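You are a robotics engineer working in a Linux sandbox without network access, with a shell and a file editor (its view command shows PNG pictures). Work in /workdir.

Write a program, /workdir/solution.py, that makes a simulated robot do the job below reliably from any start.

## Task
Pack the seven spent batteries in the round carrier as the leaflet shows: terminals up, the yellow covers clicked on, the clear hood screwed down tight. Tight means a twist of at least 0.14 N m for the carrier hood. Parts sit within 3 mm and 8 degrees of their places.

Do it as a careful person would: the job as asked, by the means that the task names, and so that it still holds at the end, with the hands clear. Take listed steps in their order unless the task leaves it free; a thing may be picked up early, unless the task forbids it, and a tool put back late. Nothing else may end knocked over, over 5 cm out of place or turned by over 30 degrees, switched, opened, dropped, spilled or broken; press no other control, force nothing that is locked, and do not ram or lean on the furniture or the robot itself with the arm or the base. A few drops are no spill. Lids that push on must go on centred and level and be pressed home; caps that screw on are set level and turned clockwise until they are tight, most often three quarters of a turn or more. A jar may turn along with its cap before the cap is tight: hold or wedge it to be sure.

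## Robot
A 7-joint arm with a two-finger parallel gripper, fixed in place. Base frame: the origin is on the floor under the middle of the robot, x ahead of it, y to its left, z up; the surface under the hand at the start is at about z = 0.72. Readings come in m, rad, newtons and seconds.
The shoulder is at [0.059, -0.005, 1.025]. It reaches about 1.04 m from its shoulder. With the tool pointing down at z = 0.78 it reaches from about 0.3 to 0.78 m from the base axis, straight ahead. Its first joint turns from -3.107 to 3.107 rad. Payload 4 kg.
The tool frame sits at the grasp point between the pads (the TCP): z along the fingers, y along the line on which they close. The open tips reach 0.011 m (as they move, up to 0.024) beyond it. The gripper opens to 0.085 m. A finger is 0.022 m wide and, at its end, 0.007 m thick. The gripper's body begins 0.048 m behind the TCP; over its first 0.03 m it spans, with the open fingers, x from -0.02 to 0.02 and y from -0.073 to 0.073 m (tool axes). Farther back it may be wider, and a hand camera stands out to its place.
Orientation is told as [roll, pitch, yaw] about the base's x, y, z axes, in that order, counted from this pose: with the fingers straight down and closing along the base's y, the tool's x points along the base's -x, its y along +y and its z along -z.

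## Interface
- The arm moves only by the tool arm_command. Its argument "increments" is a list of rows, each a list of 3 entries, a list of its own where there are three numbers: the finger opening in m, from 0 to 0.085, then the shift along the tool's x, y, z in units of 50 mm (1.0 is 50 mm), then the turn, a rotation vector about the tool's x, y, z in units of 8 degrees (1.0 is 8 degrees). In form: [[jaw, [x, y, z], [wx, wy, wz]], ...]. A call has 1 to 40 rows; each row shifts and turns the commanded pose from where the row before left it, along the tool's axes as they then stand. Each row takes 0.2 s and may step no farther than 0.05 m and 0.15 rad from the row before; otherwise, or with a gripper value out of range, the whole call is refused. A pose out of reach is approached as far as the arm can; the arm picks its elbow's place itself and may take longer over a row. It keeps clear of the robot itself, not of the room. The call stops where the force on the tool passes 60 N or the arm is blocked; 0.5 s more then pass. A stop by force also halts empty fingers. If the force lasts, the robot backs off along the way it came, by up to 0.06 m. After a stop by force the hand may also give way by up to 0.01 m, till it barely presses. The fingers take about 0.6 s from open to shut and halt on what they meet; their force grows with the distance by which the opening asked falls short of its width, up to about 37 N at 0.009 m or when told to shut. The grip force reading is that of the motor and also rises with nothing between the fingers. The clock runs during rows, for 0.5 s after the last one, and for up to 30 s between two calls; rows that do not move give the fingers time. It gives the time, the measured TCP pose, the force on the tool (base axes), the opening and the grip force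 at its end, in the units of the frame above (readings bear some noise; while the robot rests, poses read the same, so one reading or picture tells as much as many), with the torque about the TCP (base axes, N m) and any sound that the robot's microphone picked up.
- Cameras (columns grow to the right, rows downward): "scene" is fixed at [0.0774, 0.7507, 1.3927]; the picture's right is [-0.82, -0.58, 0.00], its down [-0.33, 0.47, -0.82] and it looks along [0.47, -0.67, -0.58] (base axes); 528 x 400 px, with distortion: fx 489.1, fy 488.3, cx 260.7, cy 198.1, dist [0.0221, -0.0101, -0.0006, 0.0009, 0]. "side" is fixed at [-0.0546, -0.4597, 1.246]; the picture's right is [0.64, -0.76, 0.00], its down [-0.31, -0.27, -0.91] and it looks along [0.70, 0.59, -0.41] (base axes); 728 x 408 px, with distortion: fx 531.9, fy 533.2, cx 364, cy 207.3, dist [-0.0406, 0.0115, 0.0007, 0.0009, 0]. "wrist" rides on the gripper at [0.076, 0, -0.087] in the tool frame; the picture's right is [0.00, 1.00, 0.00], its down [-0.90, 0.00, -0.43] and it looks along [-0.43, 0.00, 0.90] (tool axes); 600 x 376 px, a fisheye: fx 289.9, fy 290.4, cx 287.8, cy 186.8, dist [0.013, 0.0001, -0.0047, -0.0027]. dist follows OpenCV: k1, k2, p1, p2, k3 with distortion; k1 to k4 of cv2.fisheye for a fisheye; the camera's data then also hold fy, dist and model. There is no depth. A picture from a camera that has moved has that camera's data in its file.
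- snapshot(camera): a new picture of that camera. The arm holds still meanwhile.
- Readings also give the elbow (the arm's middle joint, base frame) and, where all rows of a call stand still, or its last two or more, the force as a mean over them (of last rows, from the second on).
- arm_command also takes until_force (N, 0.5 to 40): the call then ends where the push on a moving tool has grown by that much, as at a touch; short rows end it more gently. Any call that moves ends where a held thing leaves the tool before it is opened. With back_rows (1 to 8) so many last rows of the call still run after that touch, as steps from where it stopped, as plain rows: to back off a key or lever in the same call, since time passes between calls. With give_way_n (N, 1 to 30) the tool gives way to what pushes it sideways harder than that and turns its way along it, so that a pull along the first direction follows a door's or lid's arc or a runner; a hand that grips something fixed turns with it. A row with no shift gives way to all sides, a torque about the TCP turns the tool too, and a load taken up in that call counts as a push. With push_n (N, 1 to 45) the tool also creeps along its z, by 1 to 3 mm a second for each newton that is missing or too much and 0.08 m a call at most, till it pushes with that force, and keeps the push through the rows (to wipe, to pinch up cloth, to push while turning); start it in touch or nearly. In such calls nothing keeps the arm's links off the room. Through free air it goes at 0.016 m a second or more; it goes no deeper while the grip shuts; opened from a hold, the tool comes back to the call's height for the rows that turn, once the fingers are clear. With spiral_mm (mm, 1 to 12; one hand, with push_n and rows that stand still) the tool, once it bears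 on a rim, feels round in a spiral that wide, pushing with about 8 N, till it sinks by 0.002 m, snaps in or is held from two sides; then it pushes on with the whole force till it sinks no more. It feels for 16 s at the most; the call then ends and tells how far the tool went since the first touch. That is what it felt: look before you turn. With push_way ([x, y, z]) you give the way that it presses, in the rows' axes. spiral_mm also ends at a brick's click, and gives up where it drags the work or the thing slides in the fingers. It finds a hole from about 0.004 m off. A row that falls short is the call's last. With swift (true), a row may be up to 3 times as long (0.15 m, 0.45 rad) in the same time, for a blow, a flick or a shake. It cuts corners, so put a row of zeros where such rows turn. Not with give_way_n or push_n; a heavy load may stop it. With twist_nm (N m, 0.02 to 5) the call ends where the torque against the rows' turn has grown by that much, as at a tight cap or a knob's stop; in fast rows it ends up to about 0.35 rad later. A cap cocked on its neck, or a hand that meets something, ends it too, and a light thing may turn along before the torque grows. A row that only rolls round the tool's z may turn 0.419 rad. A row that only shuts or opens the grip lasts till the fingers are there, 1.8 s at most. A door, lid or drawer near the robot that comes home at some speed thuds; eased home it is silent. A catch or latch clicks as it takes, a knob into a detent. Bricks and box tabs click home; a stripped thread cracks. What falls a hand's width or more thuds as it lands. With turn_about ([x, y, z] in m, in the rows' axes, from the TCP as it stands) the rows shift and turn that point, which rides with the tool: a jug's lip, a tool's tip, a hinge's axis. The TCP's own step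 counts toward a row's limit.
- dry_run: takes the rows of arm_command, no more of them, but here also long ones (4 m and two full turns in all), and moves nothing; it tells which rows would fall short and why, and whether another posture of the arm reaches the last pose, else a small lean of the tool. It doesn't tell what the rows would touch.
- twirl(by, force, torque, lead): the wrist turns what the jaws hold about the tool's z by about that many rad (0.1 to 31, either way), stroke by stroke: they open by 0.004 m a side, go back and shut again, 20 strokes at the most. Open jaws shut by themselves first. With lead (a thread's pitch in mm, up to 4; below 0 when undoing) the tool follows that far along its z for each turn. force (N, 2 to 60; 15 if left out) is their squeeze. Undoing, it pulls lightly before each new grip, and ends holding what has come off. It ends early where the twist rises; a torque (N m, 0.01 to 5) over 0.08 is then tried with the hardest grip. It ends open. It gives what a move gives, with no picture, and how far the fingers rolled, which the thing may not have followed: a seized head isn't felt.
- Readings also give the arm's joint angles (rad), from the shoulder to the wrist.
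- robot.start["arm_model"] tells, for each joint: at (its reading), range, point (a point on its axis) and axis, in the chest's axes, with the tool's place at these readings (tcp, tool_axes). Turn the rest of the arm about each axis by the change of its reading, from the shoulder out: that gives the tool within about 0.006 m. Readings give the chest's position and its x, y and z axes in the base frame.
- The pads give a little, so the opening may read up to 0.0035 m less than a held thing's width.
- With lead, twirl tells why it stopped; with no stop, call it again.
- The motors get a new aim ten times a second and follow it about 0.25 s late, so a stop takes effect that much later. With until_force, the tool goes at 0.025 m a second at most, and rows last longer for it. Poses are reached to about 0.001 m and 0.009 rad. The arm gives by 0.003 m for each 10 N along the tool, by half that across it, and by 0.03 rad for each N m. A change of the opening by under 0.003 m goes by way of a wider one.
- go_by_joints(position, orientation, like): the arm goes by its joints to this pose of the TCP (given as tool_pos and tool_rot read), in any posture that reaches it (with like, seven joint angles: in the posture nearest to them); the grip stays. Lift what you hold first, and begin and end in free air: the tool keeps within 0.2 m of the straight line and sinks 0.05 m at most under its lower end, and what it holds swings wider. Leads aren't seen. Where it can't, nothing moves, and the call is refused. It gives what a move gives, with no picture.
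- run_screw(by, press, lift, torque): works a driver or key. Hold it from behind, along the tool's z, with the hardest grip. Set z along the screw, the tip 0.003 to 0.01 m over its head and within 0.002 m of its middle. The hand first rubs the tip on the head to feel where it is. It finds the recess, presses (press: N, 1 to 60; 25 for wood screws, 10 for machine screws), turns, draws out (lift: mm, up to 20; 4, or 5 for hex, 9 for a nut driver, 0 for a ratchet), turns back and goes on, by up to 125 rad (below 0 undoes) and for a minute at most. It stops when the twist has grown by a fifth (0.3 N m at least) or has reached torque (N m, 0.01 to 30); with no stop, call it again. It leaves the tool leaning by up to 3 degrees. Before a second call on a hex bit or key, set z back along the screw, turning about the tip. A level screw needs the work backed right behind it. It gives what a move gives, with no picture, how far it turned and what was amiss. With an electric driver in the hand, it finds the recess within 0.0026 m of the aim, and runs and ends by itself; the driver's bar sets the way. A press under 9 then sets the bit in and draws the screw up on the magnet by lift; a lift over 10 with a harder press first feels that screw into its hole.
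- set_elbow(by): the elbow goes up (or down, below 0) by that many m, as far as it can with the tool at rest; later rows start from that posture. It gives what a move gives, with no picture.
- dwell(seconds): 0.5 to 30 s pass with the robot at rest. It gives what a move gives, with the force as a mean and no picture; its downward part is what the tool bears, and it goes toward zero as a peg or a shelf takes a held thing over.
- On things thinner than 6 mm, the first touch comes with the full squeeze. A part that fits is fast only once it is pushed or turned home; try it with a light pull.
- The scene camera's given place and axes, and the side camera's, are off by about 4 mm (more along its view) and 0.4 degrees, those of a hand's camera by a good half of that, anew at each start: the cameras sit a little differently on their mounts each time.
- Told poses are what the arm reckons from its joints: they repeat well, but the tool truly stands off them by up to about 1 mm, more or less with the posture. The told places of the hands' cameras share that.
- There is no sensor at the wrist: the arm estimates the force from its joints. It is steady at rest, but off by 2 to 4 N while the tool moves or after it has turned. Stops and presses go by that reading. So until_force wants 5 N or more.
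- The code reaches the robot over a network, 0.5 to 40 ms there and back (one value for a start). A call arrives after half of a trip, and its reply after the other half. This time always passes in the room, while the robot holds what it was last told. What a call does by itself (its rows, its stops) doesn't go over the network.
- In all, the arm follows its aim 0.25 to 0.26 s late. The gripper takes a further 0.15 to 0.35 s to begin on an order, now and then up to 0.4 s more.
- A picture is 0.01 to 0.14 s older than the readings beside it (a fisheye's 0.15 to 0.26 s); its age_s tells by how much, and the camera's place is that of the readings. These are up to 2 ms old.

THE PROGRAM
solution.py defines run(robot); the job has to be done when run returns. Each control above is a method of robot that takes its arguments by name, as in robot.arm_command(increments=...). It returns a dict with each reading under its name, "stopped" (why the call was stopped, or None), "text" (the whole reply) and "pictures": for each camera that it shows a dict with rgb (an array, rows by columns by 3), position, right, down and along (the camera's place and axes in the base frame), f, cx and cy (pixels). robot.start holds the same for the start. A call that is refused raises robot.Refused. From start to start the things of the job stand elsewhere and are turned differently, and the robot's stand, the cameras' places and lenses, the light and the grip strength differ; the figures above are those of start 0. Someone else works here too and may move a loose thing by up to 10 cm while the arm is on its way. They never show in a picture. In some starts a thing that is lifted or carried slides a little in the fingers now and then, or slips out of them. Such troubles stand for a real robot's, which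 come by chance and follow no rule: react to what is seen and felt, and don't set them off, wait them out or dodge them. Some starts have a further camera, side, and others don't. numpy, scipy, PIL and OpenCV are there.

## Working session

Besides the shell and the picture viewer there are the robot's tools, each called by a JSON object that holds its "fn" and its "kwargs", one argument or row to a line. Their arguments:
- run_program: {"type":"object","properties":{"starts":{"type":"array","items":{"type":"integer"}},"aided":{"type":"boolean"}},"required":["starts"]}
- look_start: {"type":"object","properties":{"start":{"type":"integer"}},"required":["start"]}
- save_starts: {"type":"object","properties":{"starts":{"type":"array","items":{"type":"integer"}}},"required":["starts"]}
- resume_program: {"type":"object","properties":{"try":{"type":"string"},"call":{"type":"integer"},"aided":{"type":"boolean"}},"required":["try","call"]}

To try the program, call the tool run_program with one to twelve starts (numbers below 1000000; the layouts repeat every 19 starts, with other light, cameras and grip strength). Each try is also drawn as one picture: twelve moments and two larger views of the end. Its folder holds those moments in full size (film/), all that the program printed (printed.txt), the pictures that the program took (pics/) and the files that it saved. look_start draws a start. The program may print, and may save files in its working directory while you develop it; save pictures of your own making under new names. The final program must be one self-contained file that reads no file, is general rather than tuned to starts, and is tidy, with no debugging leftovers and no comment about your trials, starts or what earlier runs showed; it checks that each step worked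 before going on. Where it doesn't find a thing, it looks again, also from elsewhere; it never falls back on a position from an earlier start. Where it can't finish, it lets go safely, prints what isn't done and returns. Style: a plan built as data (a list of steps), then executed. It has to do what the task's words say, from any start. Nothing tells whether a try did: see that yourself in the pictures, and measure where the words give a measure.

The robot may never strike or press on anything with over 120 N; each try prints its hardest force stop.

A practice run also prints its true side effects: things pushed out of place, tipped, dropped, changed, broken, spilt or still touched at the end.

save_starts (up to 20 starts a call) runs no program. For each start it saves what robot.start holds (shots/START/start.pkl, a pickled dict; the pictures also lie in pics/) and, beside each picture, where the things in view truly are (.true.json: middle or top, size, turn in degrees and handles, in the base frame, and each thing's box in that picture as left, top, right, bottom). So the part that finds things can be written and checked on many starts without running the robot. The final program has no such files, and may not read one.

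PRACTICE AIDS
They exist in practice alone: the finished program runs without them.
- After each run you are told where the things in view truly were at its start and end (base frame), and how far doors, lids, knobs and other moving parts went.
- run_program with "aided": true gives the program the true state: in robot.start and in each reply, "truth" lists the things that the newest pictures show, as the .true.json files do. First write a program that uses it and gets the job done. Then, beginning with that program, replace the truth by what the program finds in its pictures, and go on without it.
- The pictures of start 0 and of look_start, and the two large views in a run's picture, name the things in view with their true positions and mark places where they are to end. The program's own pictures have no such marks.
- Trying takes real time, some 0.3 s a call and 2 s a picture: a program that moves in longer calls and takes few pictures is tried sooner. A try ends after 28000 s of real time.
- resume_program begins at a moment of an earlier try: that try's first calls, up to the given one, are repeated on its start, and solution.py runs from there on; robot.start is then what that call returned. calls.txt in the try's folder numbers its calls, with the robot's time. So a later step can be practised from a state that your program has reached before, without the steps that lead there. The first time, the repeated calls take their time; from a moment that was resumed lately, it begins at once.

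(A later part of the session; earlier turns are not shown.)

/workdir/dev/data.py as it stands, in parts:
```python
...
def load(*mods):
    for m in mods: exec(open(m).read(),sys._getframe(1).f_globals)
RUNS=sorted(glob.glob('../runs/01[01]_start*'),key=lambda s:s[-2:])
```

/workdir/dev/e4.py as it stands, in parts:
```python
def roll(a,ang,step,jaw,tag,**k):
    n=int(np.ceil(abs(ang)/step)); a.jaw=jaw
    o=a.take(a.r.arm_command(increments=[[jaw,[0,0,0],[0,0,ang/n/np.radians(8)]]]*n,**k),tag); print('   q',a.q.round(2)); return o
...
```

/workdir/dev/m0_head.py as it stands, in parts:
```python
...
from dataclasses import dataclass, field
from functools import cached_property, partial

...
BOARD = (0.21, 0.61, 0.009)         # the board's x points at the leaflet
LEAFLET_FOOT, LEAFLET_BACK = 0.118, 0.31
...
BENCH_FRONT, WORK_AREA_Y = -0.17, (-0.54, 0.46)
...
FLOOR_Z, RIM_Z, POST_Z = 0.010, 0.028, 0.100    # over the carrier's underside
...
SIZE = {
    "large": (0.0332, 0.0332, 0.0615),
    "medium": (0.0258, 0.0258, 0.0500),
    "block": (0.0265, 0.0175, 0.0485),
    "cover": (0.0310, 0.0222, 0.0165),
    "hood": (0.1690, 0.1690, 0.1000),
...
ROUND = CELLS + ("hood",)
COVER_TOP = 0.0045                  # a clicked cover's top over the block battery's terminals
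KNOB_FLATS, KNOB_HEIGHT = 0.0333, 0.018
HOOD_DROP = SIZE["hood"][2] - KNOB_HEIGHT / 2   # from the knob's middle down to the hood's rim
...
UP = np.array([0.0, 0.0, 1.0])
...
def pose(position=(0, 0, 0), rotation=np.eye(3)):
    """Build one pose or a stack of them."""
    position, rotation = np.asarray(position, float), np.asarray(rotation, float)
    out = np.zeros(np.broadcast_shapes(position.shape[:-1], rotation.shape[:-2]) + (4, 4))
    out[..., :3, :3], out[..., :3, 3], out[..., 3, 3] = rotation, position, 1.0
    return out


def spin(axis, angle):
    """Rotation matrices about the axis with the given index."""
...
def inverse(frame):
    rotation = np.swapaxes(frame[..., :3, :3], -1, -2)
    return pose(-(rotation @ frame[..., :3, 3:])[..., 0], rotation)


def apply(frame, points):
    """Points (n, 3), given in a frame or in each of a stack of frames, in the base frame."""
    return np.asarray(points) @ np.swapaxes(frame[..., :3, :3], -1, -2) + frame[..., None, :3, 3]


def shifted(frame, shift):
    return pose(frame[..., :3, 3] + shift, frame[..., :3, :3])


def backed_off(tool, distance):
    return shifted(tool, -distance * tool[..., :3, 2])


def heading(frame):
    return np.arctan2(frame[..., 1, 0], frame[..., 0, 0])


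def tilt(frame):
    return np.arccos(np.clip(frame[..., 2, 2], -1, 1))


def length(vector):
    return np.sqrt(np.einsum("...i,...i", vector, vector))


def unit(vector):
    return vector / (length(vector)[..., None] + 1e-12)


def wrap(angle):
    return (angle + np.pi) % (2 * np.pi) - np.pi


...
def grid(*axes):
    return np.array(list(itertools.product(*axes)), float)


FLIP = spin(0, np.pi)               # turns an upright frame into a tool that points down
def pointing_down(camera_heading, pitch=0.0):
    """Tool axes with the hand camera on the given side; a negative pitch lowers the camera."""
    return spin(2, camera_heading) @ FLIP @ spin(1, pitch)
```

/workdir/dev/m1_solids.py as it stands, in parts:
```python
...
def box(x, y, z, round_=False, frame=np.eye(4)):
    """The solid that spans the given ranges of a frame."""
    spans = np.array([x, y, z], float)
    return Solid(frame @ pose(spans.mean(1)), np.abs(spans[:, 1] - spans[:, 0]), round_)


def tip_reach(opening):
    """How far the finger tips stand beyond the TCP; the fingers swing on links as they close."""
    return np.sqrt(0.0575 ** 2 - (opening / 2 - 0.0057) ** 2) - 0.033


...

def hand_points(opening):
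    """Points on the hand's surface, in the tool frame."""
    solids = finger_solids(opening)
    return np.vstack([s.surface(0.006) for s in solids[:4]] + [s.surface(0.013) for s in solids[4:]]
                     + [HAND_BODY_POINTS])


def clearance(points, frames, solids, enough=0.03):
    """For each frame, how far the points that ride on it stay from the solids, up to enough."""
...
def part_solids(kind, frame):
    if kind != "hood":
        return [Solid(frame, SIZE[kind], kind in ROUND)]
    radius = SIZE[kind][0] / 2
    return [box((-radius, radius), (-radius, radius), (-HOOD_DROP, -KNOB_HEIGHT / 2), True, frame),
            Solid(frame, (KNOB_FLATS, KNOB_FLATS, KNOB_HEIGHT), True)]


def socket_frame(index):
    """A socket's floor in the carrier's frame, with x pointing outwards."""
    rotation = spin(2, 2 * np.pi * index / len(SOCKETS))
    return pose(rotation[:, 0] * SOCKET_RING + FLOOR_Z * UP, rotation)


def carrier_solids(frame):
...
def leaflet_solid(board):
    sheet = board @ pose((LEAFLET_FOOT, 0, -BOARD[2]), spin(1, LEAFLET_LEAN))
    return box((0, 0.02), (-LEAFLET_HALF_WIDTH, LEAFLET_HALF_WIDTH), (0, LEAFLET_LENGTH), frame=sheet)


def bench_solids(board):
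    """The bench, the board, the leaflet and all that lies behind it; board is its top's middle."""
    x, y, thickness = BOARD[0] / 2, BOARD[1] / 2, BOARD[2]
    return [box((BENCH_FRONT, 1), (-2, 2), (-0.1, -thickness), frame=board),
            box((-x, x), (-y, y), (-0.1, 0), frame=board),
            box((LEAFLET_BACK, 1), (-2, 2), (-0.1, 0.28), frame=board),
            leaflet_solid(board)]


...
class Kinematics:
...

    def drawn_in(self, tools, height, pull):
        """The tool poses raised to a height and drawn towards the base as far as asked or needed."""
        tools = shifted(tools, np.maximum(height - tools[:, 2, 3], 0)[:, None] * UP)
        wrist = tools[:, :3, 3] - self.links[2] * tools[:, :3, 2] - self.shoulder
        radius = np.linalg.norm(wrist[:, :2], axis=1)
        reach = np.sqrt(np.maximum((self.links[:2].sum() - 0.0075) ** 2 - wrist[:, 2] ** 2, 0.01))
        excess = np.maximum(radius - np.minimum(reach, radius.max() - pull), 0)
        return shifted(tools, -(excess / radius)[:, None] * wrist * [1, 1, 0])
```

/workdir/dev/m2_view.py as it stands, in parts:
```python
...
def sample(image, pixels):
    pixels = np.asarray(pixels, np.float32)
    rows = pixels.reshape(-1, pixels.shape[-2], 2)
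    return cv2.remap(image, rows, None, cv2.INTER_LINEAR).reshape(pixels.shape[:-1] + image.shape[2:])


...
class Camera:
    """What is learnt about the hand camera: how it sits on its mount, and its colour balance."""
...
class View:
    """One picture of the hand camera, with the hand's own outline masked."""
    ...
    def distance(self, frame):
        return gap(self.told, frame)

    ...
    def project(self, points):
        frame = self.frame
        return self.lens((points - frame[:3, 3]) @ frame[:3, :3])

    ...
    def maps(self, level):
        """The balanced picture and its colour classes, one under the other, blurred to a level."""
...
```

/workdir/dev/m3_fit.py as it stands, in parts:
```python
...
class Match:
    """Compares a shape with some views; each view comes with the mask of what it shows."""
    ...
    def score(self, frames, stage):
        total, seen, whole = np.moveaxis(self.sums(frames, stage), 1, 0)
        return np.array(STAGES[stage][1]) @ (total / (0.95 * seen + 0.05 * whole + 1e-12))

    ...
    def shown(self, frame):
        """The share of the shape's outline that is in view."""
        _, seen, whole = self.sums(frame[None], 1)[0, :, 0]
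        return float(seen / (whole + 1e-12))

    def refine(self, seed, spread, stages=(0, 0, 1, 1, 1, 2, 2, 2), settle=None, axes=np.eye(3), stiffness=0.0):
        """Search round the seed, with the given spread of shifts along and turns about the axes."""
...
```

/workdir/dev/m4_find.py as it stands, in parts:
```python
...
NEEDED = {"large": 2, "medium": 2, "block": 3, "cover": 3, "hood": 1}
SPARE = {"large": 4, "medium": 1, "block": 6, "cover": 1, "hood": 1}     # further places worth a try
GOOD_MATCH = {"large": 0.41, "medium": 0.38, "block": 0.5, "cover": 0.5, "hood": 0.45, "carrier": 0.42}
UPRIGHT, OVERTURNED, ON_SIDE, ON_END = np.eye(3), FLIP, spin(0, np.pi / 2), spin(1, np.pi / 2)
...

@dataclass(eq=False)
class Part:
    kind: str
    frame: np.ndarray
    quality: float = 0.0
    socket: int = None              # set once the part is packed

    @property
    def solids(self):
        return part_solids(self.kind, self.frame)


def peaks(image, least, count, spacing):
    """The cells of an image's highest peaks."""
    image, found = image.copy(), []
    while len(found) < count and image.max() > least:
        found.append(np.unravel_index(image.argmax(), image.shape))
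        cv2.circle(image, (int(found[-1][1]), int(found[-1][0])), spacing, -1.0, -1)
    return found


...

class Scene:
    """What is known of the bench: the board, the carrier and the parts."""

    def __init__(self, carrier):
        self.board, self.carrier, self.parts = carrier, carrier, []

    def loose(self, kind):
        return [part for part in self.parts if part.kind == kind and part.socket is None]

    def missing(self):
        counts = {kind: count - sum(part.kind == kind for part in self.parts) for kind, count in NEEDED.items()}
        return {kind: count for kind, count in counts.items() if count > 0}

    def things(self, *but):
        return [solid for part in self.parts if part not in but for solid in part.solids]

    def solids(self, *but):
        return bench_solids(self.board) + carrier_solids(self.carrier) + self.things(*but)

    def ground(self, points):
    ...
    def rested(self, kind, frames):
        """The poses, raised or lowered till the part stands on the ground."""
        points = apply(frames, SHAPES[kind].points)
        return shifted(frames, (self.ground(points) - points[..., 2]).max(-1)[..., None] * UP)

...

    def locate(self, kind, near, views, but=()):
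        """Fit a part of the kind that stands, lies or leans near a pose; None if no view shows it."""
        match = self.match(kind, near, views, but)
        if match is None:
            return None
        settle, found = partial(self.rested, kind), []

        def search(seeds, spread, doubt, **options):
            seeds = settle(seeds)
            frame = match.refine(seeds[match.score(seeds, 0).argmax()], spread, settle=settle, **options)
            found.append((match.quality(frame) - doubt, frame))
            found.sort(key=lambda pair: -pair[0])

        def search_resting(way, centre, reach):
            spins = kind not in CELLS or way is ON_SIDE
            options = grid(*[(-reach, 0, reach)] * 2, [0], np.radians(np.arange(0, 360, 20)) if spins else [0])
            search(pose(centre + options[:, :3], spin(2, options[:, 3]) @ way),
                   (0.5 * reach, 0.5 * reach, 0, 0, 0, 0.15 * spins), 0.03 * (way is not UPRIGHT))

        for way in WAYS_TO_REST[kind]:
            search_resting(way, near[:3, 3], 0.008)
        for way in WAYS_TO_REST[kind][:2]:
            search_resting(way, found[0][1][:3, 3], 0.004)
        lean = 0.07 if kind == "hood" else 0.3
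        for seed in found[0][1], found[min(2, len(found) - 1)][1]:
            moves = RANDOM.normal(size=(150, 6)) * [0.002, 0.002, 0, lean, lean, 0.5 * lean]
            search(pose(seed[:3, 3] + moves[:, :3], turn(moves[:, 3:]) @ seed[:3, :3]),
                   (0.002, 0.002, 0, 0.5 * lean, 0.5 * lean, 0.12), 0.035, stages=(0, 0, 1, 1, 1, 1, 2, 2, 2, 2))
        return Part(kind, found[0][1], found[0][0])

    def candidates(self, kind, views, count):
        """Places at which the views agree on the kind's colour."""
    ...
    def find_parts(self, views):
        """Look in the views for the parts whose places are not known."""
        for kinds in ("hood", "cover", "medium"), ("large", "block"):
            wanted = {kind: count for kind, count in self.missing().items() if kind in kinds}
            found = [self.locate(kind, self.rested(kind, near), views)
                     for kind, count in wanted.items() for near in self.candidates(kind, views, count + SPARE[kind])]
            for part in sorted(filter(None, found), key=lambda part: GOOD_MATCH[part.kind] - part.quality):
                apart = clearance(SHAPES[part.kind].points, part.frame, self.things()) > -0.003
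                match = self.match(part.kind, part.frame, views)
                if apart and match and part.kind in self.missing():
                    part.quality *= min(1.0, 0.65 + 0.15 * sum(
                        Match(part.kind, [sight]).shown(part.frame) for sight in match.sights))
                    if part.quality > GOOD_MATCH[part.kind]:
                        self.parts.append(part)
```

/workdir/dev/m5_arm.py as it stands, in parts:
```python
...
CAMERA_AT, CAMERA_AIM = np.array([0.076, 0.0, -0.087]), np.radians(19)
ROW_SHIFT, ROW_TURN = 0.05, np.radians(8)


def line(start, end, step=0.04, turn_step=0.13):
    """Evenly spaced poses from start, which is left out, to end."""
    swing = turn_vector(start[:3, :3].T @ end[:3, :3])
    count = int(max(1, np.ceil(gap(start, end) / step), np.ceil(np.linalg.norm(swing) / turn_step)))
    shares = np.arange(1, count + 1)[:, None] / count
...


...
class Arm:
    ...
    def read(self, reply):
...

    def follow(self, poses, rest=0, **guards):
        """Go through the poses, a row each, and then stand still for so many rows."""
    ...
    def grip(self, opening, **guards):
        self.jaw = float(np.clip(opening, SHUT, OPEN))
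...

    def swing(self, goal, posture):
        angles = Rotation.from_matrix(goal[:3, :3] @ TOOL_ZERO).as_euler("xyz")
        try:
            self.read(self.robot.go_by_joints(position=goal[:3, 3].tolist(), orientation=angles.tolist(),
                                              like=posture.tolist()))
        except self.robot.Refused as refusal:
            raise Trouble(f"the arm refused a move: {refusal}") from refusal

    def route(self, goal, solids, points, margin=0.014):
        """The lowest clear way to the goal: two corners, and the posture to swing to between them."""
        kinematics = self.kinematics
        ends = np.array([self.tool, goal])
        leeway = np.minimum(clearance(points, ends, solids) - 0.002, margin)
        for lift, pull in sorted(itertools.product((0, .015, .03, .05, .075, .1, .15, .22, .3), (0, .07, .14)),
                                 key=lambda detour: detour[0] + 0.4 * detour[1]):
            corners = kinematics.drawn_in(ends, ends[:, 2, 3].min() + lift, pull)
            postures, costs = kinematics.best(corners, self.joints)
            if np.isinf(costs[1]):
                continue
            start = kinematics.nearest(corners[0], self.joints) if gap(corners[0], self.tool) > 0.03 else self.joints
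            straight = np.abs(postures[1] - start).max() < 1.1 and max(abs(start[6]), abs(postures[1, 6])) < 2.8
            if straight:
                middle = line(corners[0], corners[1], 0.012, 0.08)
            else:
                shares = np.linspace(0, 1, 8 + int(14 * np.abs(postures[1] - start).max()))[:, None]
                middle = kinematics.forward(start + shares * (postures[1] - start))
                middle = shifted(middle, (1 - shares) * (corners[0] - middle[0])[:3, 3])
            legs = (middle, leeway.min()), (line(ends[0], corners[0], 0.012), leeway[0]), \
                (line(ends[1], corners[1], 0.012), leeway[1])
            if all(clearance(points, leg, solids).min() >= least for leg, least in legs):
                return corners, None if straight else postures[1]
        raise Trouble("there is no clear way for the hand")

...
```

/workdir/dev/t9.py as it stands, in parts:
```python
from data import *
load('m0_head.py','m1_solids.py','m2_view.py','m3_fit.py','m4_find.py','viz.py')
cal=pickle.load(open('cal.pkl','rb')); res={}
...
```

```bash
cd /workdir; cat runs/006_start0/printed.txt | cut -c1-250 | head -70; cat runs/008_start0/printed.txt | cut -c1-250 | head -50
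```

```text
grip 0.0 t=9.9 p=[0.5367, -0.0149, 0.7839] r=[-0.005, 0.002, 0.542] F=[0.0, 0.8, -0.8] T=[-0.16, -0.07, 0.03] w=0.0333 ff=36.7 mean force: [-0.38, 1.03, -0.74]
hover[0.5836, 0.1553, 0.816] t=16.2 p=[0.5836, 0.1552, 0.8157] r=[0.005, 0.0, 0.452] F=[-0.5, -0.4, -0.2] T=[0.23, -0.17, 0.08] w=0.0333 ff=36.7 mean force: [-0.59, -0.49, -0.37]
large battery [0.58364477 0.15526863 0.792     ]
    [0.583, 0.155, 0.792] 139.0 1 [0.761, 0.823] [([0.635, 0.18, 0.779], -90.0)]
touch[0.5836, 0.1553, 0.788] t=18.9 p=[0.5837, 0.155, 0.7939] r=[-0.002, 0.0, 0.452] F=[1.0, 2.4, 0.0] T=[-0.47, 0.03, 0.09] w=0.0333 ff=36.7 stopped in row 10: the force on the tool changed by as much as was ask
    [0.583, 0.155, 0.77] 138.0 0 [0.739, 0.801] [([0.635, 0.18, 0.779], -90.0)]
push t=20.6 p=[0.584, 0.1551, 0.7938] r=[-0.004, 0.002, 0.452] F=[-1.2, 1.4, 7.2] T=[-0.48, 0.13, 0.04] w=0.0333 ff=36.6 mean force: [-0.74, 1.65, 5.95]
push t=22.3 p=[0.5843, 0.1552, 0.7939] r=[-0.004, 0.0, 0.452] F=[-3.7, 0.8, 13.5] T=[-0.51, 0.19, -0.01] w=0.0333 ff=37.2 mean force: [-3.47, 0.76, 12.82]
push t=24.0 p=[0.5847, 0.1554, 0.7938] r=[-0.003, -0.005, 0.452] F=[-6.1, -0.4, 24.6] T=[-0.56, 0.17, -0.01] w=0.0333 ff=36.8 mean force: [-5.7, 0.42, 22.16]
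    [0.584, 0.155, 0.77] 138.0 0 [0.739, 0.8] [([0.635, 0.18, 0.779], -90.0)]
grip 0.041 t=26.3 p=[0.5846, 0.1554, 0.7939] r=[-0.003, -0.005, 0.452] F=[0.0, 2.6, -0.4] T=[-0.48, -0.06, -0.08] w=0.0413 ff=0.1 mean force: [0.11, 2.52, -0.35]
    [0.584, 0.155, 0.77] 138.0 0 [0.739, 0.8] [([0.635, 0.18, 0.779], -90.0)]
grip 0.0 t=34.2 p=[0.6504, -0.0888, 0.7768] r=[-0.004, -0.005, 0.541] F=[-0.5, 0.9, 0.4] T=[-0.45, -0.03, -0.11] w=0.0255 ff=37.2 mean force: [-0.39, 1.1, 0.37]
hover[0.6725, 0.1354, 0.809] t=43.5 p=[0.6738, 0.1353, 0.809] r=[-0.002, 0.003, 2.248] F=[-0.9, 1.4, -0.9] T=[-0.09, -0.36, -0.29] w=0.0255 ff=36.4 mean force: [-1.13, 1.37, -1.11]
medium battery [0.67253892 0.13543561 0.785     ]
    [0.674, 0.135, 0.786] 152.0 1 [0.761, 0.811] [([0.635, 0.18, 0.779], -90.0)]
touch[0.6725, 0.1354, 0.781] t=45.0 p=[0.6737, 0.1347, 0.8047] r=[-0.002, -0.005, 2.248] F=[-0.7, -0.1, 0.2] T=[-0.05, -0.03, 0.17] w=0.0255 ff=37.3 stopped in row 5: the force on the tool changed by as much as was aske
    [0.674, 0.135, 0.782] 152.0 0 [0.757, 0.807] [([0.635, 0.18, 0.779], -90.0)]
spiral t=51.0 p=[0.6706, 0.1354, 0.7866] r=[0.002, 0.002, 2.242] F=[-1.2, -0.5, 2.0] T=[0.11, -0.08, 0.24] w=0.0255 ff=36.9 mean force: [-0.93, -0.83, 7.65] the tool went since the first touch: [-0.0031, 0.0004, -0.018] stopped in row 5: it sank and 
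    [0.671, 0.135, 0.764] 152.0 0 [0.739, 0.789] [([0.635, 0.18, 0.779], -90.0)]
grip 0.034 t=52.2 p=[0.672, 0.135, 0.7862] r=[0.002, 0.002, 2.242] F=[-0.9, -0.3, 0.5] T=[-0.04, -0.15, 0.15] w=0.0343 ff=0.1 mean force: [-0.53, -0.57, 1.22]
    [0.671, 0.136, 0.764] 152.0 0 [0.739, 0.789] [([0.635, 0.18, 0.779], -90.0)]
grip 0.0 t=66.2 p=[0.5575, -0.1939, 0.7678] r=[-0.002, 0.002, -1.97] F=[-1.0, 0.2, -0.7] T=[-0.12, -0.07, 0.07] w=0.0175 ff=37.1 mean force: [-0.54, 0.36, -0.85]
hover[0.6223, 0.1244, 0.809] t=81.7 p=[0.6224, 0.1246, 0.8092] r=[0.0, 0.0, 1.345] F=[1.2, 0.1, 1.2] T=[-0.13, 0.28, 0.04] w=0.0175 ff=36.6 mean force: [1.12, 0.1, 1.11]
block battery [0.62231631 0.12442911 0.785     ]
    [0.622, 0.124, 0.786] -103.0 0 [0.762, 0.81] [([0.635, 0.18, 0.779], -90.0)]
touch[0.6223, 0.1244, 0.781] t=84.4 p=[0.6226, 0.1248, 0.7867] r=[0.0, 0.0, 1.345] F=[-1.0, 0.0, -0.5] T=[-0.01, -0.17, 0.19] w=0.0175 ff=36.5 stopped in row 10: the force on the tool changed by as much as was ask
    [0.623, 0.125, 0.763] -103.0 0 [0.739, 0.788] [([0.635, 0.18, 0.779], -90.0)]
push t=86.1 p=[0.6233, 0.1252, 0.7864] r=[-0.002, 0.0, 1.346] F=[-2.1, 0.3, 7.1] T=[-0.13, 0.01, 0.15] w=0.0175 ff=37.0 mean force: [-2.56, -0.11, 6.63]
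push t=87.8 p=[0.6234, 0.1253, 0.7863] r=[-0.002, 0.0, 1.347] F=[-4.8, -0.4, 15.2] T=[-0.13, 0.15, 0.15] w=0.0175 ff=36.4 mean force: [-4.61, -0.4, 13.78]
push t=89.5 p=[0.6236, 0.1254, 0.7862] r=[-0.002, 0.0, 1.347] F=[-8.7, -1.0, 24.7] T=[-0.17, 0.19, 0.19] w=0.0175 ff=37.1 mean force: [-8.3, -1.0, 23.13]
    [0.624, 0.125, 0.763] -103.0 0 [0.739, 0.787] [([0.635, 0.18, 0.779], -90.0)]
grip 0.026 t=91.2 p=[0.6246, 0.1256, 0.7856] r=[0.002, 0.002, 1.347] F=[-0.6, 1.3, -1.9] T=[-0.18, -0.07, 0.18] w=0.0262 ff=0.1 mean force: [-0.7, 0.71, -1.52]
    [0.623, 0.125, 0.763] -103.0 0 [0.739, 0.787] [([0.635, 0.18, 0.779], -90.0)]
[ 0.319  0.859  0.037  1.157 -0.031  1.124 -1.984] [1.571, -5.585]
twirl t=176.0 p=[0.635, 0.1797, 0.8538] r=[-0.003, 0.002, 0.393] F=[0.7, 1.3, -1.2] T=[-0.41, 0.18, 0.03] w=0.0511 ff=0.1 mean force: [0.49, 1.39, -1.26] fingers rolled: 3.142 strokes: 2
ingers rolled: 3.142
strokes: 2
    [0.635, 0.18, 0.794] 15.0 0 [0.744, 0.844] [([0.635, 0.18, 0.779], -90.0)]
[ 0.52   0.887  0.463  1.168 -0.382  1.171 -2.808] 
twirl t=201.5 p=[0.6351, 0.1796, 0.8533] r=[0.006, 0.002, 0.387] F=[0.1, 1.8, -3.3] T=[-0.41, 0.15, 0.12] w=0.0539 ff=0.0 mean force: [-0.07, 2.01, -3.13] fingers rolled: 3.142 strokes: 3
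ingers rolled: 3.142
strokes: 3
    [0.635, 0.18, 0.793] -165.0 0 [0.743, 0.843] [([0.635, 0.18, 0.779], -90.0)]
[ 0.534  0.894  0.504  1.169 -0.424  1.18  -2.786] 
twirl t=227.6 p=[0.6356, 0.1797, 0.8534] r=[-0.002, 0.0, 0.386] F=[0.7, 0.7, -1.9] T=[-0.27, 0.27, -0.01] w=0.0539 ff=0.0 mean force: [0.74, 0.58, -1.84] fingers rolled: 3.142 strokes: 3
ingers rolled: 3.142
strokes: 3
    [0.635, 0.18, 0.792] 15.0 0 [0.742, 0.842] [([0.635, 0.18, 0.779], -90.0)]
[ 0.553  0.901  0.539  1.171 -0.449  1.183 -2.773] 
twirl t=253.3 p=[0.635, 0.1796, 0.8529] r=[0.002, -0.003, 0.377] F=[0.4, 0.0, -1.4] T=[-0.12, 0.29, 0.17] w=0.0539 ff=0.0 mean force: [0.4, -0.06, -1.46] fingers rolled: 3.142 strokes: 3
ingers rolled: 3.142
strokes: 3
    [0.635, 0.18, 0.792] -165.0 0 [0.742, 0.842] [([0.635, 0.18, 0.779], -90.0)]
[ 0.564  0.901  0.564  1.18  -0.473  1.183 -2.765] 
twirl t=278.8 p=[0.6348, 0.1796, 0.8522] r=[0.002, -0.002, 0.373] F=[0.8, 2.4, -2.6] T=[-0.49, 0.35, 0.06] w=0.0542 ff=0.0 mean force: [0.59, 2.11, -2.6] fingers rolled: 3.142 strokes: 3
ingers rolled: 3.142
strokes: 3
    [0.635, 0.18, 0.791] 15.0 0 [0.741, 0.841] [([0.635, 0.18, 0.779], -90.0)]
```

```bash
cd /workdir; cat runs/009_start0/printed.txt | sed 's/mean force.*//' | cut -c1-220 | head -50; grep -E "touch|push|pull|hover|^   " runs/007_start0/printed.txt | sed 's/mean force: \[[^]]*\]//' | cut -c1-260; ls shots | head -30
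```

```text
[ 0.291  0.862 -0.016  1.169  0.009  1.105  1.92 ]
grip 0.0 t=295.6 p=[0.6352, 0.1802, 0.8496] r=[0.002, 0.002, -0.916] F=[-1.7, -1.0, -0.9] T=[-0.04, -0.13, 0.1] w=0.0333 ff=37.1 
turn t=303.2 p=[0.6353, 0.1795, 0.8487] r=[0.002, 0.002, 0.649] F=[-4.4, -0.9, 3.6] T=[-0.36, 0.13, 0.06] w=0.0333 ff=37.1
   q [ 0.71  1.01  0.95  1.18 -0.79  1.31 -2.31]
    [0.636, 0.18, 0.79] 105.0 0 [0.74, 0.84] [([0.636, 0.18, 0.779], -90.0)]
25.502298831939697
grip 0.05 t=304.8 p=[0.6353, 0.1795, 0.8487] r=[0.002, 0.002, 0.651] F=[-1.0, 0.4, -2.2] T=[-0.22, 0.08, 0.03] w=0.05 ff=0.0 
back t=309.4 p=[0.6362, 0.1795, 0.8459] r=[0.004, -0.002, -0.915] F=[0.3, 0.0, -2.0] T=[-0.08, 0.1, 0.11] w=0.05 ff=0.1
   q [-0.1   1.08 -1.    1.14  0.87  1.32  1.42]
grip 0.0 t=311.0 p=[0.6354, 0.1799, 0.8461] r=[0.002, -0.002, -0.913] F=[0.2, -0.8, 0.0] T=[-0.02, 0.33, 0.18] w=0.0333 ff=36.6 
turn t=318.6 p=[0.6355, 0.1797, 0.8451] r=[0.0, 0.001, 0.663] F=[-2.5, 0.8, 5.0] T=[-0.37, 0.21, 0.28] w=0.0333 ff=36.8
   q [ 0.38  0.87  0.17  1.17 -0.14  1.11 -2.69]
    [0.636, 0.18, 0.789] -165.0 0 [0.739, 0.839] [([0.636, 0.18, 0.779], -90.0)]
46.68085050582886
grip 0.05 t=320.1 p=[0.6355, 0.1797, 0.8451] r=[0.0, 0.001, 0.663] F=[-0.1, 1.7, -1.8] T=[-0.41, 0.19, 0.09] w=0.05 ff=0.0 
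back t=325.0 p=[0.6351, 0.18, 0.8413] r=[0.002, 0.002, -0.916] F=[-0.6, 0.4, -0.8] T=[-0.2, -0.09, -0.1] w=0.05 ff=0.0
   q [-0.11  1.1  -1.02  1.15  0.9   1.33  1.4 ]
grip 0.0 t=326.6 p=[0.6353, 0.1802, 0.8415] r=[0.002, 0.0, -0.916] F=[0.5, 1.2, -0.6] T=[-0.22, -0.09, -0.11] w=0.0333 ff=36.7 
turn t=327.5 p=[0.635, 0.1806, 0.8411] r=[0.002, -0.002, -0.941] F=[0.3, -0.3, -1.1] T=[0.02, 0.22, -0.26] w=0.0333 ff=36.5 stopped in row 1: the torque grew by the amount asked; the commanded p
   q [-0.1   1.09 -1.    1.15  0.89  1.32  1.38]
    [0.635, 0.18, 0.789] -166.0 0 [0.739, 0.839] [([0.635, 0.18, 0.779], -91.0)]
55.11275935173035
    [0.635, 0.18, 0.789] -166.0 0 [0.739, 0.839] [([0.635, 0.18, 0.779], -91.0)]
more t=328.4 p=[0.6351, 0.1807, 0.8411] r=[0.002, -0.002, -0.953] F=[-3.4, -2.3, 10.6] T=[-0.06, 0.28, 1.13] w=0.0333 ff=36.2
   q [-0.1   1.09 -1.    1.15  0.88  1.32  1.37]
more t=329.3 p=[0.6355, 0.1802, 0.8408] r=[0.002, -0.004, -1.009] F=[-3.0, -2.8, 10.8] T=[-0.1, 0.34, 0.9] w=0.0339 ff=36.5
   q [-0.1   1.09 -0.99  1.15  0.87  1.31  1.32]
more t=330.2 p=[0.6355, 0.18, 0.8405] r=[0.002, 0.0, -1.058] F=[-2.5, -2.4, 9.6] T=[-0.16, 0.4, 0.73] w=0.0343 ff=36.9
   q [-0.09  1.09 -0.98  1.15  0.86  1.31  1.28]
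    [0.636, 0.18, 0.789] -166.0 0 [0.739, 0.839] [([0.636, 0.18, 0.779], -91.0)]
more t=331.1 p=[0.6356, 0.1799, 0.8401] r=[0.004, -0.005, -1.105] F=[-2.9, -2.3, 9.9] T=[-0.16, 0.23, 0.78] w=0.0347 ff=36.4
   q [-0.09  1.08 -0.97  1.15  0.86  1.3   1.23]
more t=332.0 p=[0.6357, 0.1797, 0.8397] r=[0.003, -0.002, -1.166] F=[-1.6, -1.1, 9.3] T=[-0.32, 0.42, 0.73] w=0.0353 ff=36.8
   q [-0.09  1.08 -0.96  1.15  0.85  1.3   1.18]
more t=332.9 p=[0.6357, 0.1796, 0.8393] r=[0.003, -0.007, -1.215] F=[-2.6, -2.1, 10.1] T=[-0.05, 0.21, 0.77] w=0.0357 ff=36.7
   q [-0.08  1.07 -0.94  1.15  0.84  1.29  1.13]
    [0.636, 0.18, 0.789] -166.0 0 [0.739, 0.839] [([0.636, 0.18, 0.779], -91.0)]
more t=333.9 p=[0.6356, 0.18, 0.839] r=[0.005, -0.002, -1.265] F=[-2.7, -1.9, 10.1] T=[-0.07, 0.22, 0.55] w=0.0357 ff=37.0
   q [-0.08  1.07 -0.94  1.15  0.83  1.28  1.08]
more t=334.8 p=[0.6356, 0.18, 0.8387] r=[0.005, -0.003, -1.318] F=[-1.1, -2.2, 9.8] T=[-0.08, 0.32, 0.47] w=0.036 ff=36.4
   q [-0.08  1.06 -0.92  1.15  0.82  1.28  1.04]
more t=335.7 p=[0.6358, 0.1798, 0.8386] r=[0.003, 0.0, -1.37] F=[-0.8, -1.7, 7.9] T=[-0.15, 0.22, 0.53] w=0.0357 ff=36.7
   q [-0.08  1.06 -0.92  1.15  0.81  1.27  0.99]
    [0.636, 0.18, 0.789] -166.0 0 [0.739, 0.839] [([0.636, 0.18, 0.779], -91.0)]
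more t=336.6 p=[0.6358, 0.1799, 0.8382] r=[0.004, 0.002, -1.422] F=[-0.8, -1.9, 9.3] T=[-0.06, 0.23, 0.43] w=0.0357 ff=37.2
   q [-0.08  1.06 -0.9   1.15  0.8   1.27  0.94]
more t=337.5 p=[0.6358, 0.1797, 0.8379] r=[0.005, -0.003, -1.476] F=[-0.8, -2.4, 8.7] T=[-0.02, 0.23, 0.44] w=0.0357 ff=36.9
   q [-0.07  1.05 -0.89  1.16  0.79  1.26  0.89]
more t=338.4 p=[0.6359, 0.1797, 0.8376] r=[0.005, 0.0, -1.527] F=[-1.5, -2.5, 10.6] T=[-0.03, 0.44, 0.35] w=0.0353 ff=37.2
   q [-0.07  1.05 -0.88  1.16  0.78  1.26  0.85]
hover[0.6223, 0.1244, 0.819] t=128.7 p=[0.6224, 0.1249, 0.8189] r=[-0.007, -0.004, 1.344] F=[-1.1, -0.3, -2.7] T=[0.02, -0.17, 0.0] w=0.0224 ff=36.7 
    [0.622, 0.124, 0.8] 77.0 1 [0.791, 0.808] [([0.635, 0.18, 0.779], -90.0)]
touch[0.6223, 0.1244, 0.794] t=131.0 p=[0.6227, 0.1248, 0.8031] r=[-0.002, 0.003, 1.344] F=[-0.5, 0.0, 1.2] T=[0.08, -0.17, 0.16] w=0.0224 ff=36.7 heard: snap stopped in row 9: the force on the tool changed by as much as was aske
    [0.622, 0.124, 0.784] 77.0 0 [0.776, 0.792] [([0.635, 0.18, 0.779], -90.0)]
push t=132.7 p=[0.6225, 0.1246, 0.8031] r=[-0.002, 0.0, 1.345] F=[-0.5, 1.0, 4.0] T=[0.27, -0.1, 0.14] w=0.0224 ff=37.0 
push t=134.4 p=[0.6228, 0.1246, 0.803] r=[-0.002, 0.002, 1.344] F=[-1.8, 0.8, 7.5] T=[0.26, -0.11, 0.16] w=0.0224 ff=37.2 
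push t=136.1 p=[0.623, 0.1246, 0.8029] r=[-0.003, 0.002, 1.344] F=[-2.6, -0.4, 12.1] T=[0.2, -0.05, 0.18] w=0.0224 ff=36.8 
push t=137.8 p=[0.6235, 0.1247, 0.8028] r=[-0.002, 0.004, 1.344] F=[-4.1, -0.1, 15.4] T=[0.05, -0.03, 0.15] w=0.0224 ff=36.5 
push t=139.5 p=[0.6237, 0.1247, 0.8027] r=[-0.002, 0.004, 1.346] F=[-7.1, -0.4, 23.3] T=[-0.05, 0.11, 0.15] w=0.0224 ff=36.8 
    [0.623, 0.124, 0.783] 77.0 0 [0.775, 0.792] [([0.636, 0.18, 0.779], -90.0)]
pull[0.6237, 0.1247, 0.8107] t=140.5 p=[0.623, 0.1246, 0.803] r=[-0.002, 0.002, 1.346] F=[0.6, 1.7, 0.2] T=[0.17, -0.12, 0.02] w=0.0224 ff=36.9 stopped in row 2: the force on the tool changed by as much as was aske
    [0.623, 0.124, 0.784] 77.0 0 [0.776, 0.792] [([0.636, 0.18, 0.779], -90.0)]
    [0.622, 0.124, 0.784] 77.0 0 [0.776, 0.792] [([0.636, 0.18, 0.779], -90.0)]
    [0.585, 0.411, 0.894] -165.0 0 [0.843, 0.944] [([0.636, 0.18, 0.779], -90.0)]
hover[0.635, 0.18, 0.875] t=156.1 p=[0.6351, 0.1801, 0.875] r=[-0.003, 0.0, 1.44] F=[1.6, 0.6, -0.8] T=[0.0, 0.18, -0.02] w=0.0333 ff=36.8 
    [0.635, 0.18, 0.815] -165.0 0 [0.764, 0.865] [([0.636, 0.18, 0.779], -90.0)]
touch[0.635, 0.18, 0.84] t=158.6 p=[0.6357, 0.1803, 0.8544] r=[-0.002, 0.0, 1.438] F=[1.4, -1.4, -3.3] T=[0.34, 0.06, -0.01] w=0.0333 ff=37.4 stopped in row 10: the force on the tool changed by as much as was ask
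    [0.636, 0.18, 0.794] -165.0 0 [0.744, 0.844] [([0.636, 0.18, 0.779], -90.0)]
0
1
10
11
12
13
14
15
16
17
18
2
3
4
5
6
7
8
9
```

```bash
cd /workdir/dev
python3 - <<'E'
import re
def sub(f,a,b):
    s=open(f).read(); assert s.count(a)==1,(f,a,s.count(a)); open(f,'w').write(s.replace(a,b))
sub('m0_head.py','cached_property, partial','cached_property, lru_cache, partial')
sub('m0_head.py','''def backed_off(tool, distance):
    return shifted(tool, -distance * tool[..., :3, 2])
''','''def backed_off(tool, distance):
    return shifted(tool, -np.asarray(distance)[..., None] * tool[..., :3, 2])


def turned(frame, angle):
    """The frame turned about its own z."""
    return frame @ pose(rotation=spin(2, angle))
''')
sub('m1_solids.py','def hand_points(opening):','@lru_cache(None)\ndef hand_points(opening):')
sub('m1_solids.py','''def bench_solids(board):
    """The bench, the board, the leaflet and all that lies behind it; board is its top's middle."""
    x, y, thickness = BOARD[0] / 2, BOARD[1] / 2, BOARD[2]
    return [box((BENCH_FRONT, 1), (-2, 2), (-0.1, -thickness), frame=board),
            box((-x, x), (-y, y), (-0.1, 0), frame=board),
            box((LEAFLET_BACK, 1), (-2, 2), (-0.1, 0.28), frame=board),
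            leaflet_solid(board)]
''','''def ground_solids(board):
    """The bench and the board; board is the middle of its top."""
    x, y, thickness = BOARD[0] / 2, BOARD[1] / 2, BOARD[2]
    return [box((BENCH_FRONT, 1), (-2, 2), (-0.1, -thickness), frame=board),
            box((-x, x), (-y, y), (-0.1, 0), frame=board)]


def backdrop_solids(board):
    """The leaflet and all that stands behind it."""
    return [leaflet_solid(board), box((LEAFLET_BACK, 1), (-2, 2), (-0.1, 0.28), frame=board)]
''')
sub('m1_solids.py','def drawn_in(self, tools, height, pull):','def drawn_in(self, tools, height=0.0, pull=0.0):')
sub('m5_arm.py','''        for lift, pull in sorted(itertools.product((0, .015, .03, .05, .075, .1, .15, .22, .3), (0, .07, .14)),
                                 key=lambda detour: detour[0] + 0.4 * detour[1]):
''','''        for lift, pull, margin in DETOURS:
''')
sub('m5_arm.py','''    def route(self, goal, solids, points, margin=0.014):''','''    def route(self, goal, solids, points):''')
sub('m5_arm.py','''        leeway = np.minimum(clearance(points, ends, solids) - 0.002, margin)
''','''        leeway = clearance(points, ends, solids) - 0.0015
''')
sub('m5_arm.py','''            legs = (middle, leeway.min()), (line(ends[0], corners[0], 0.012), leeway[0]), \\
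                (line(ends[1], corners[1], 0.012), leeway[1])
            if all(clearance(points, leg, solids).min() >= least for leg, least in legs):
''','''            legs = [(middle, margin)] + [(line(end, corner, 0.012), min(least, margin))
                                         for end, corner, least in zip(ends, corners, leeway)]
            if all(clearance(points, leg, solids).min() >= least for leg, least in legs):
''')
sub('m5_arm.py','''ROW_SHIFT, ROW_TURN = 0.05, np.radians(8)
''','''ROW_SHIFT, ROW_TURN = 0.05, np.radians(8)
# Ways round things, the best first: how far to lift the hand, to draw it in, and to keep it clear.
DETOURS = sorted(grid((0, 0.015, 0.03, 0.05, 0.075, 0.1, 0.15, 0.22, 0.3), (0, 0.07, 0.14), (0.014, 0.005)),
                 key=lambda detour: detour @ [1, 0.4, -30])
''')
sub('m5_arm.py','''    def swing(self, goal, posture):''','''    def roll(self, angle, step, **guards):
        """Turn the tool about its own axis, clockwise from above if positive; tells how far it went."""
        start, count = self.tool, int(np.ceil(abs(angle) / step))
        self.follow(turned(start, np.linspace(0, angle, count + 1)[1:]), **guards)
        return wrap(heading(inverse(start) @ self.tool) - angle / 2) + angle / 2

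    def wait(self, seconds):
        self.read(self.robot.dwell(seconds=seconds))

    def swing(self, goal, posture):''')
E
python3 - <<'E'
s=open('/workdir/dev/m4_find.py').read()
a=s.index('@dataclass(eq=False)'); b=s.index('def peaks')
s=s[:a]+'''@dataclass(eq=False)
class Part:
    kind: str
    frame: np.ndarray
    quality: float = 0.0
    sights: list = field(default_factory=list)      # the views, with masks, that show it where it is
    place: tuple = None                             # (kind, socket), once it is packed

    @property
    def solids(self):
        return part_solids(self.kind, self.frame)


'''+s[b:]
s=s.replace('''class Scene:
''','''def hollowness(sights, cover):
    """Above zero if the face on the cover's +z side is shaded like its hollow side."""
    face = grid(np.linspace(-0.7, 0.7, 9), np.linspace(-0.7, 0.7, 7), [1]) * SIZE["cover"] / 2
    total = 0.0
    for view, mask in sights:
        pixels = view.project(apply(cover, face))
        facing = unit((view.told - cover)[:3, 3]) @ cover[:3, 2]
        if facing > 0.3 and sample(mask, pixels).all():
            dark, light = np.percentile(sample(view.maps(0)[0], pixels).sum(1), (10, 90))
            total += (0.7 - dark / light) * facing / view.distance(cover)
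    return total


class Scene:
''')
a=s.index('    def loose(self'); b=s.index('    def missing')
s=s[:a]+'''    def loose(self, *kinds):
        return [part for part in self.parts if part.place is None and part.kind in (kinds or NEEDED)]

    def packed(self, kind, socket=None):
        return next((part for part in self.parts if part.place == (kind, socket)), None)

    def seat(self, kind, socket=None):
        """The pose in which a part belongs."""
        if kind == "hood":
            return shifted(self.carrier, (FLOOR_Z + HOOD_DROP) * UP)
        if kind == "cover":
            rise = SIZE["block"][2] / 2 + COVER_TOP - SIZE["cover"][2] / 2
            return self.packed("block", socket).frame @ pose(rise * UP)
        return self.carrier @ socket_frame(socket) @ pose(SIZE[kind][2] / 2 * UP)

    def move_carrier(self, frame):
        for part in self.parts:
            if part.place:
                part.frame = frame @ inverse(self.carrier) @ part.frame
        self.carrier = frame

'''+s[b:]
s=s.replace('''    def solids(self, *but):
        return bench_solids(self.board) + carrier_solids(self.carrier) + self.things(*but)
''','''    def obstacles(self, *but):
        return backdrop_solids(self.board) + carrier_solids(self.carrier)[1:] + self.things(*but)

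    def floors(self):
        return ground_solids(self.board) + carrier_solids(self.carrier)[:1]
''')
s=s.replace('''    def locate(self, kind, near, views, but=()):
        """Fit a part of the kind that stands, lies or leans near a pose; None if no view shows it."""
        match = self.match(kind, near, views, but)
        if match is None:
            return None
        settle, found = partial(self.rested, kind), []

        def search(seeds, spread, doubt, **options):
            seeds = settle(seeds)
            frame = match.refine(seeds[match.score(seeds, 0).argmax()], spread, settle=settle, **options)
            found.append((match.quality(frame) - doubt, frame))
''','''    def locate(self, match, near):
        """Fit a part that stands, lies or leans near a pose."""
        kind, found = match.kind, []
        settle = partial(self.rested, kind)

        def search(seeds, spread, **options):
            seeds = settle(seeds)
            frame = match.refine(seeds[match.score(seeds, 0).argmax()], spread, settle=settle, **options)
            found.append((match.quality(frame) - 0.03 * (tilt(frame) > 1e-4) - 0.005 * bool(spread[3]), frame))
''')
s=s.replace('''(0.5 * reach, 0.5 * reach, 0, 0, 0, 0.15 * spins), 0.03 * (way is not UPRIGHT))''','''(0.5 * reach, 0.5 * reach, 0, 0, 0, 0.15 * spins))''')
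s=s.replace('''        for seed in found[0][1], found[min(2, len(found) - 1)][1]:''','''        for seed in found[0][1], near if tilt(near) else found[-1 if kind == "hood" else 2][1]:''')
s=s.replace('''0.12), 0.035, stages=(0, 0, 1, 1, 1, 1, 2, 2, 2, 2))
        return Part(kind, found[0][1], found[0][0])
''','''0.12), stages=(0, 0, 1, 1, 1, 1, 2, 2, 2, 2))
        quality, frame = found[0]
        if kind == "cover":
            frame = min(frame, frame @ pose(rotation=FLIP), key=partial(hollowness, match.sights))
        return Part(kind, frame, quality, match.sights)

    def sharpen(self, part, view):
        """Fit a loose part anew with the help of a close view; False if the view does not show it there."""
        close = self.match(part.kind, part.frame, [view], [part])
        if close is None:
            return False
        found = self.locate(Match(part.kind, close.sights + part.sights[:3]), part.frame)
        frame = close.refine(found.frame, (0.001, 0.001, 0, 0, 0, 0.03), (1, 1, 2, 2, 2), stiffness=0.005)
        if close.quality(frame) < 0.9 * GOOD_MATCH[part.kind]:
            return False
        part.frame, part.sights = frame, found.sights
        return True

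    def gone(self, view):
        """The loose parts that the view ought to show, but does not."""
        parts = []
        for part in self.loose():
            match = view.distance(part.frame) < 0.36 and self.match(part.kind, part.frame, [view], [part])
            if match and match.shown(part.frame) > 0.8:
                frame = match.refine(part.frame, (0.002, 0.002, 0, 0, 0, 0.03), (0, 1, 1))
                if match.quality(frame) < 0.6 * GOOD_MATCH[part.kind]:
                    parts.append(part)
        return parts
''')
s=s.replace('''            found = [self.locate(kind, self.rested(kind, near), views)
                     for kind, count in wanted.items() for near in self.candidates(kind, views, count + SPARE[kind])]
            for part in sorted(filter(None, found), key''','''            places = [(kind, self.rested(kind, near))
                      for kind, count in wanted.items() for near in self.candidates(kind, views, count + SPARE[kind])]
            matches = [(self.match(kind, near, views), near) for kind, near in places]
            found = [self.locate(match, near) for match, near in matches if match]
            for part in sorted(found, key''')
open('/workdir/dev/m4_find.py','w').write(s)
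E
cat > m6_plan.py <<'E'


# ---------------------------------------------------------------- choosing grasps and places

GRIP = {"large": 0.0332, "medium": 0.0258, "block": 0.0175, "cover": 0.0222, "hood": KNOB_FLATS}
PINCH = {"large": 0.008, "medium": 0.008, "block": 0.008, "cover": 0.003, "hood": 0.003}    # over the middle
BITES = ((0.008, 0.0), (0.005, 0.3), (0.002, 0.9), (-0.001, 2.0))   # the tips' reach past the pinch; its cost
FINGER_GAPS = ((0.009, 0.0), (0.005, 0.8))                          # beside the part on the way in; its cost
RELEASE = 0.008                     # how much the fingers open to let go
LEAD_IN = 0.035                     # the straight, guarded end of the way to a grasp
STEEPEST = np.radians(78)
REST_WAYS = spin(1, np.radians([0, 90, -90]))       # upright, or lying with the fingers at its sides

# hold is the part's pose in the tool frame; detours counts how often the part must be put down
# and gripped anew before it can be packed.
Grasp = namedtuple("Grasp", "tool hold width opening detours cost")


def squared(hold):
    """The turn about a held part's axis that puts the line on which the fingers close along y."""
    return pose(rotation=spin(2, np.arctan2(hold[1, 0], hold[1, 1])))


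@lru_cache(None)
def ways_to_hold(kind):
    """Tool poses in a part's frame, and for each the width gripped, the detours and the cost."""
    count = {"large": 24, "medium": 24, "hood": 8}.get(kind, 4)
    headings = (np.arange(count) + 0.5 * (kind == "hood")) * 2 * np.pi / count
    bites = np.array(BITES[:3] if kind in ROUND else BITES)
    around, pitch, bite = grid(headings, np.radians(np.arange(-150, 151, 15)), range(len(bites))).T
    bite, cost = bites[bite.astype(int)].T
    across = (np.abs(np.cos(around)) > 0.5) | (kind in ROUND)
    width, depth = np.where(across, GRIP[kind], SIZE[kind][0]), np.where(across, *SIZE[kind][:2])
    rotation = pointing_down(0, pitch)
    square = pose(PINCH[kind] * UP - rotation[..., 2] * (tip_reach(width) - bite)[:, None], rotation)

    def can_rest(way, height):
        tools = pose(rotation=way) @ square
        lowest = (tools[:, 2, :3] @ hand_points(GRIP[kind]).T).min(1) + tools[:, 2, 3]
        return (tools[:, 2, 2] < -np.cos(STEEPEST)) & (lowest + height > 0.0017)

    if kind == "hood":
        detours = np.where(can_rest(UPRIGHT, KNOB_HEIGHT / 2), 0, np.inf)
    else:
        detours = np.select([across & (np.abs(pitch) < 0.01), can_rest(UPRIGHT, SIZE[kind][2] / 2),
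                             can_rest(REST_WAYS[1], depth / 2) | can_rest(REST_WAYS[2], depth / 2)], [0, 1, 2], np.inf)
    steepness = np.abs(pitch) if kind == "hood" else np.maximum(np.abs(pitch) - 0.8, 0) * (detours == 1)
    return pose(rotation=spin(2, around)) @ square, width, detours, cost + 3.5 * detours + 2 * steepness


def choose_grasp(scene, part, arm):
    """The best way to grip a loose part, or None."""
    holds, widths, detours, costs = ways_to_hold(part.kind)
    tools = part.frame @ holds
    usable = np.flatnonzero(np.isfinite(costs) & (tools[:, 2, 2] < -np.cos(STEEPEST)))
    awkward = np.maximum(*(arm.kinematics.best(backed_off(tools[usable], way), arm.joints)[1] for way in (0, LEAD_IN)))
    costs = costs[usable] + 0.5 * awkward + 0.5 * np.arccos(np.minimum(-tools[usable, 2, 2], 1)) ** 2
    floors, obstacles = scene.floors() + part.solids[:-1], scene.obstacles(part)
    best = Grasp(*[None] * 5, np.inf)
    for cost, index in sorted(zip(costs, usable)):
        if cost >= best.cost:
            break
        tool, width = tools[index], widths[index]
        under = clearance(hand_points(width), tool, floors)
        for finger_gap, extra in FINGER_GAPS if under > 0.0012 else ():
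            opening, way_in = width + 2 * finger_gap, backed_off(tool, (0, 0.015, LEAD_IN))
            low = min(under, clearance(hand_points(opening), tool, floors))
            side = clearance(hand_points(opening), way_in, obstacles).min()
            total = cost + extra + 250 * max(0.008 - side, 0) + 400 * max(0.003 - low, 0)
            if low > 0.0012 and side > 0.002 and total < best.cost:
                best = Grasp(tool, inverse(holds[index]), width, opening, detours[index], total)
    return best if np.isfinite(best.cost) else None


def handiest(scene, part, grasp, arm, rests, costs, lift, least):
    """Of some poses for the held part, the best one in which the hand can let go of it."""
    tools = rests @ inverse(grasp.hold)
    costs = costs + 0.5 * np.maximum(*(arm.kinematics.best(shifted(tools, rise * UP), arm.joints)[1]
                                       for rise in (0, lift)))
    costs[tools[:, 2, 2] > -np.cos(STEEPEST + 0.1)] = np.inf
    floors, obstacles = scene.floors(), scene.obstacles(part)
    for index in np.argsort(costs)[:np.isfinite(costs).sum()]:
        if (clearance(hand_points(grasp.width), tools[index], floors) > 0.0003
                and clearance(hand_points(grasp.width + RELEASE), tools[index], obstacles) > least):
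            return rests[index]
    return None


def choose_rest(scene, part, grasp, arm):
    """A free place at which to put the held part down, upright if the hand allows, or None."""
    step = 0.02
    spots = grid(np.arange(BENCH_FRONT + 0.03, LEAFLET_BACK - 0.1, step), np.arange(-0.4, 0.41, step), [0])
    edge = (np.abs(spots[:, :2]) - np.array(BOARD[:2]) / 2).max(1)
    spots = apply(scene.board, spots)
    radius = max(SIZE[part.kind]) / 2
    room = clearance(np.array([(0, 0, 0.01), (0, 0, 0.06)]), pose(spots), scene.obstacles(part), 0.15) - radius
    reach = length((spots - arm.kinematics.shoulder)[:, :2])
    costs = (length(spots - part.frame[:3, 3]) * 3 + 0.8 * (edge > 0) + 40 * np.maximum(0.05 - room, 0)
             + 15 * np.maximum(np.abs(reach - 0.5) - 0.12, 0))
    usable = np.flatnonzero((np.abs(edge) > min(radius, 0.05) + 0.005) & (room > 0.015))
    usable = usable[np.argsort(costs[usable])[:40]]
    spot, around, way = grid(usable, np.radians(np.arange(0, 360, 30)), range(len(REST_WAYS))).T
    spot, way = spot.astype(int), way.astype(int)
    rests = scene.rested(part.kind, pose(spots[spot], spin(2, around) @ REST_WAYS[way]) @ squared(grasp.hold))
    outwards = (rests[:, :3, 2] * unit(spots[spot] - arm.kinematics.shoulder)).sum(1)
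    return handiest(scene, part, grasp, arm, rests, costs[spot] + (way > 0) * (6 + 2 * outwards), LEAD_IN, 0.012)
E
cat > t11.py <<'E'
from data import *
load('m0_head.py','m1_solids.py','m2_view.py','m3_fit.py','m4_find.py','m5_arm.py','m6_plan.py')
from multiprocessing import Pool
cv2.setNumThreads(1)
cal=pickle.load(open('cal.pkl','rb'))
def one(r):
    D=pickle.load(open(r+'/shots.pkl','rb')); cam=Camera(); V=[View(s['pic'],s['tool'],s['width'],cam) for s in D['shots']]
    cam.mount,cam.gain,car,bo=cal[r]
    S=Scene(car); S.board=bo; S.find_parts(V[1:10])
    return r,(car,bo,[(p.kind,p.frame,p.quality) for p in S.parts])
if __name__=='__main__':
    pickle.dump(dict(Pool(2).map(one,RUNS)),open('found.pkl','wb'))
E
export OMP_NUM_THREADS=1 OPENBLAS_NUM_THREADS=1; time python3 t11.py
```

```text
real	2m36.044s
user	4m29.968s
sys	0m1.181s
```

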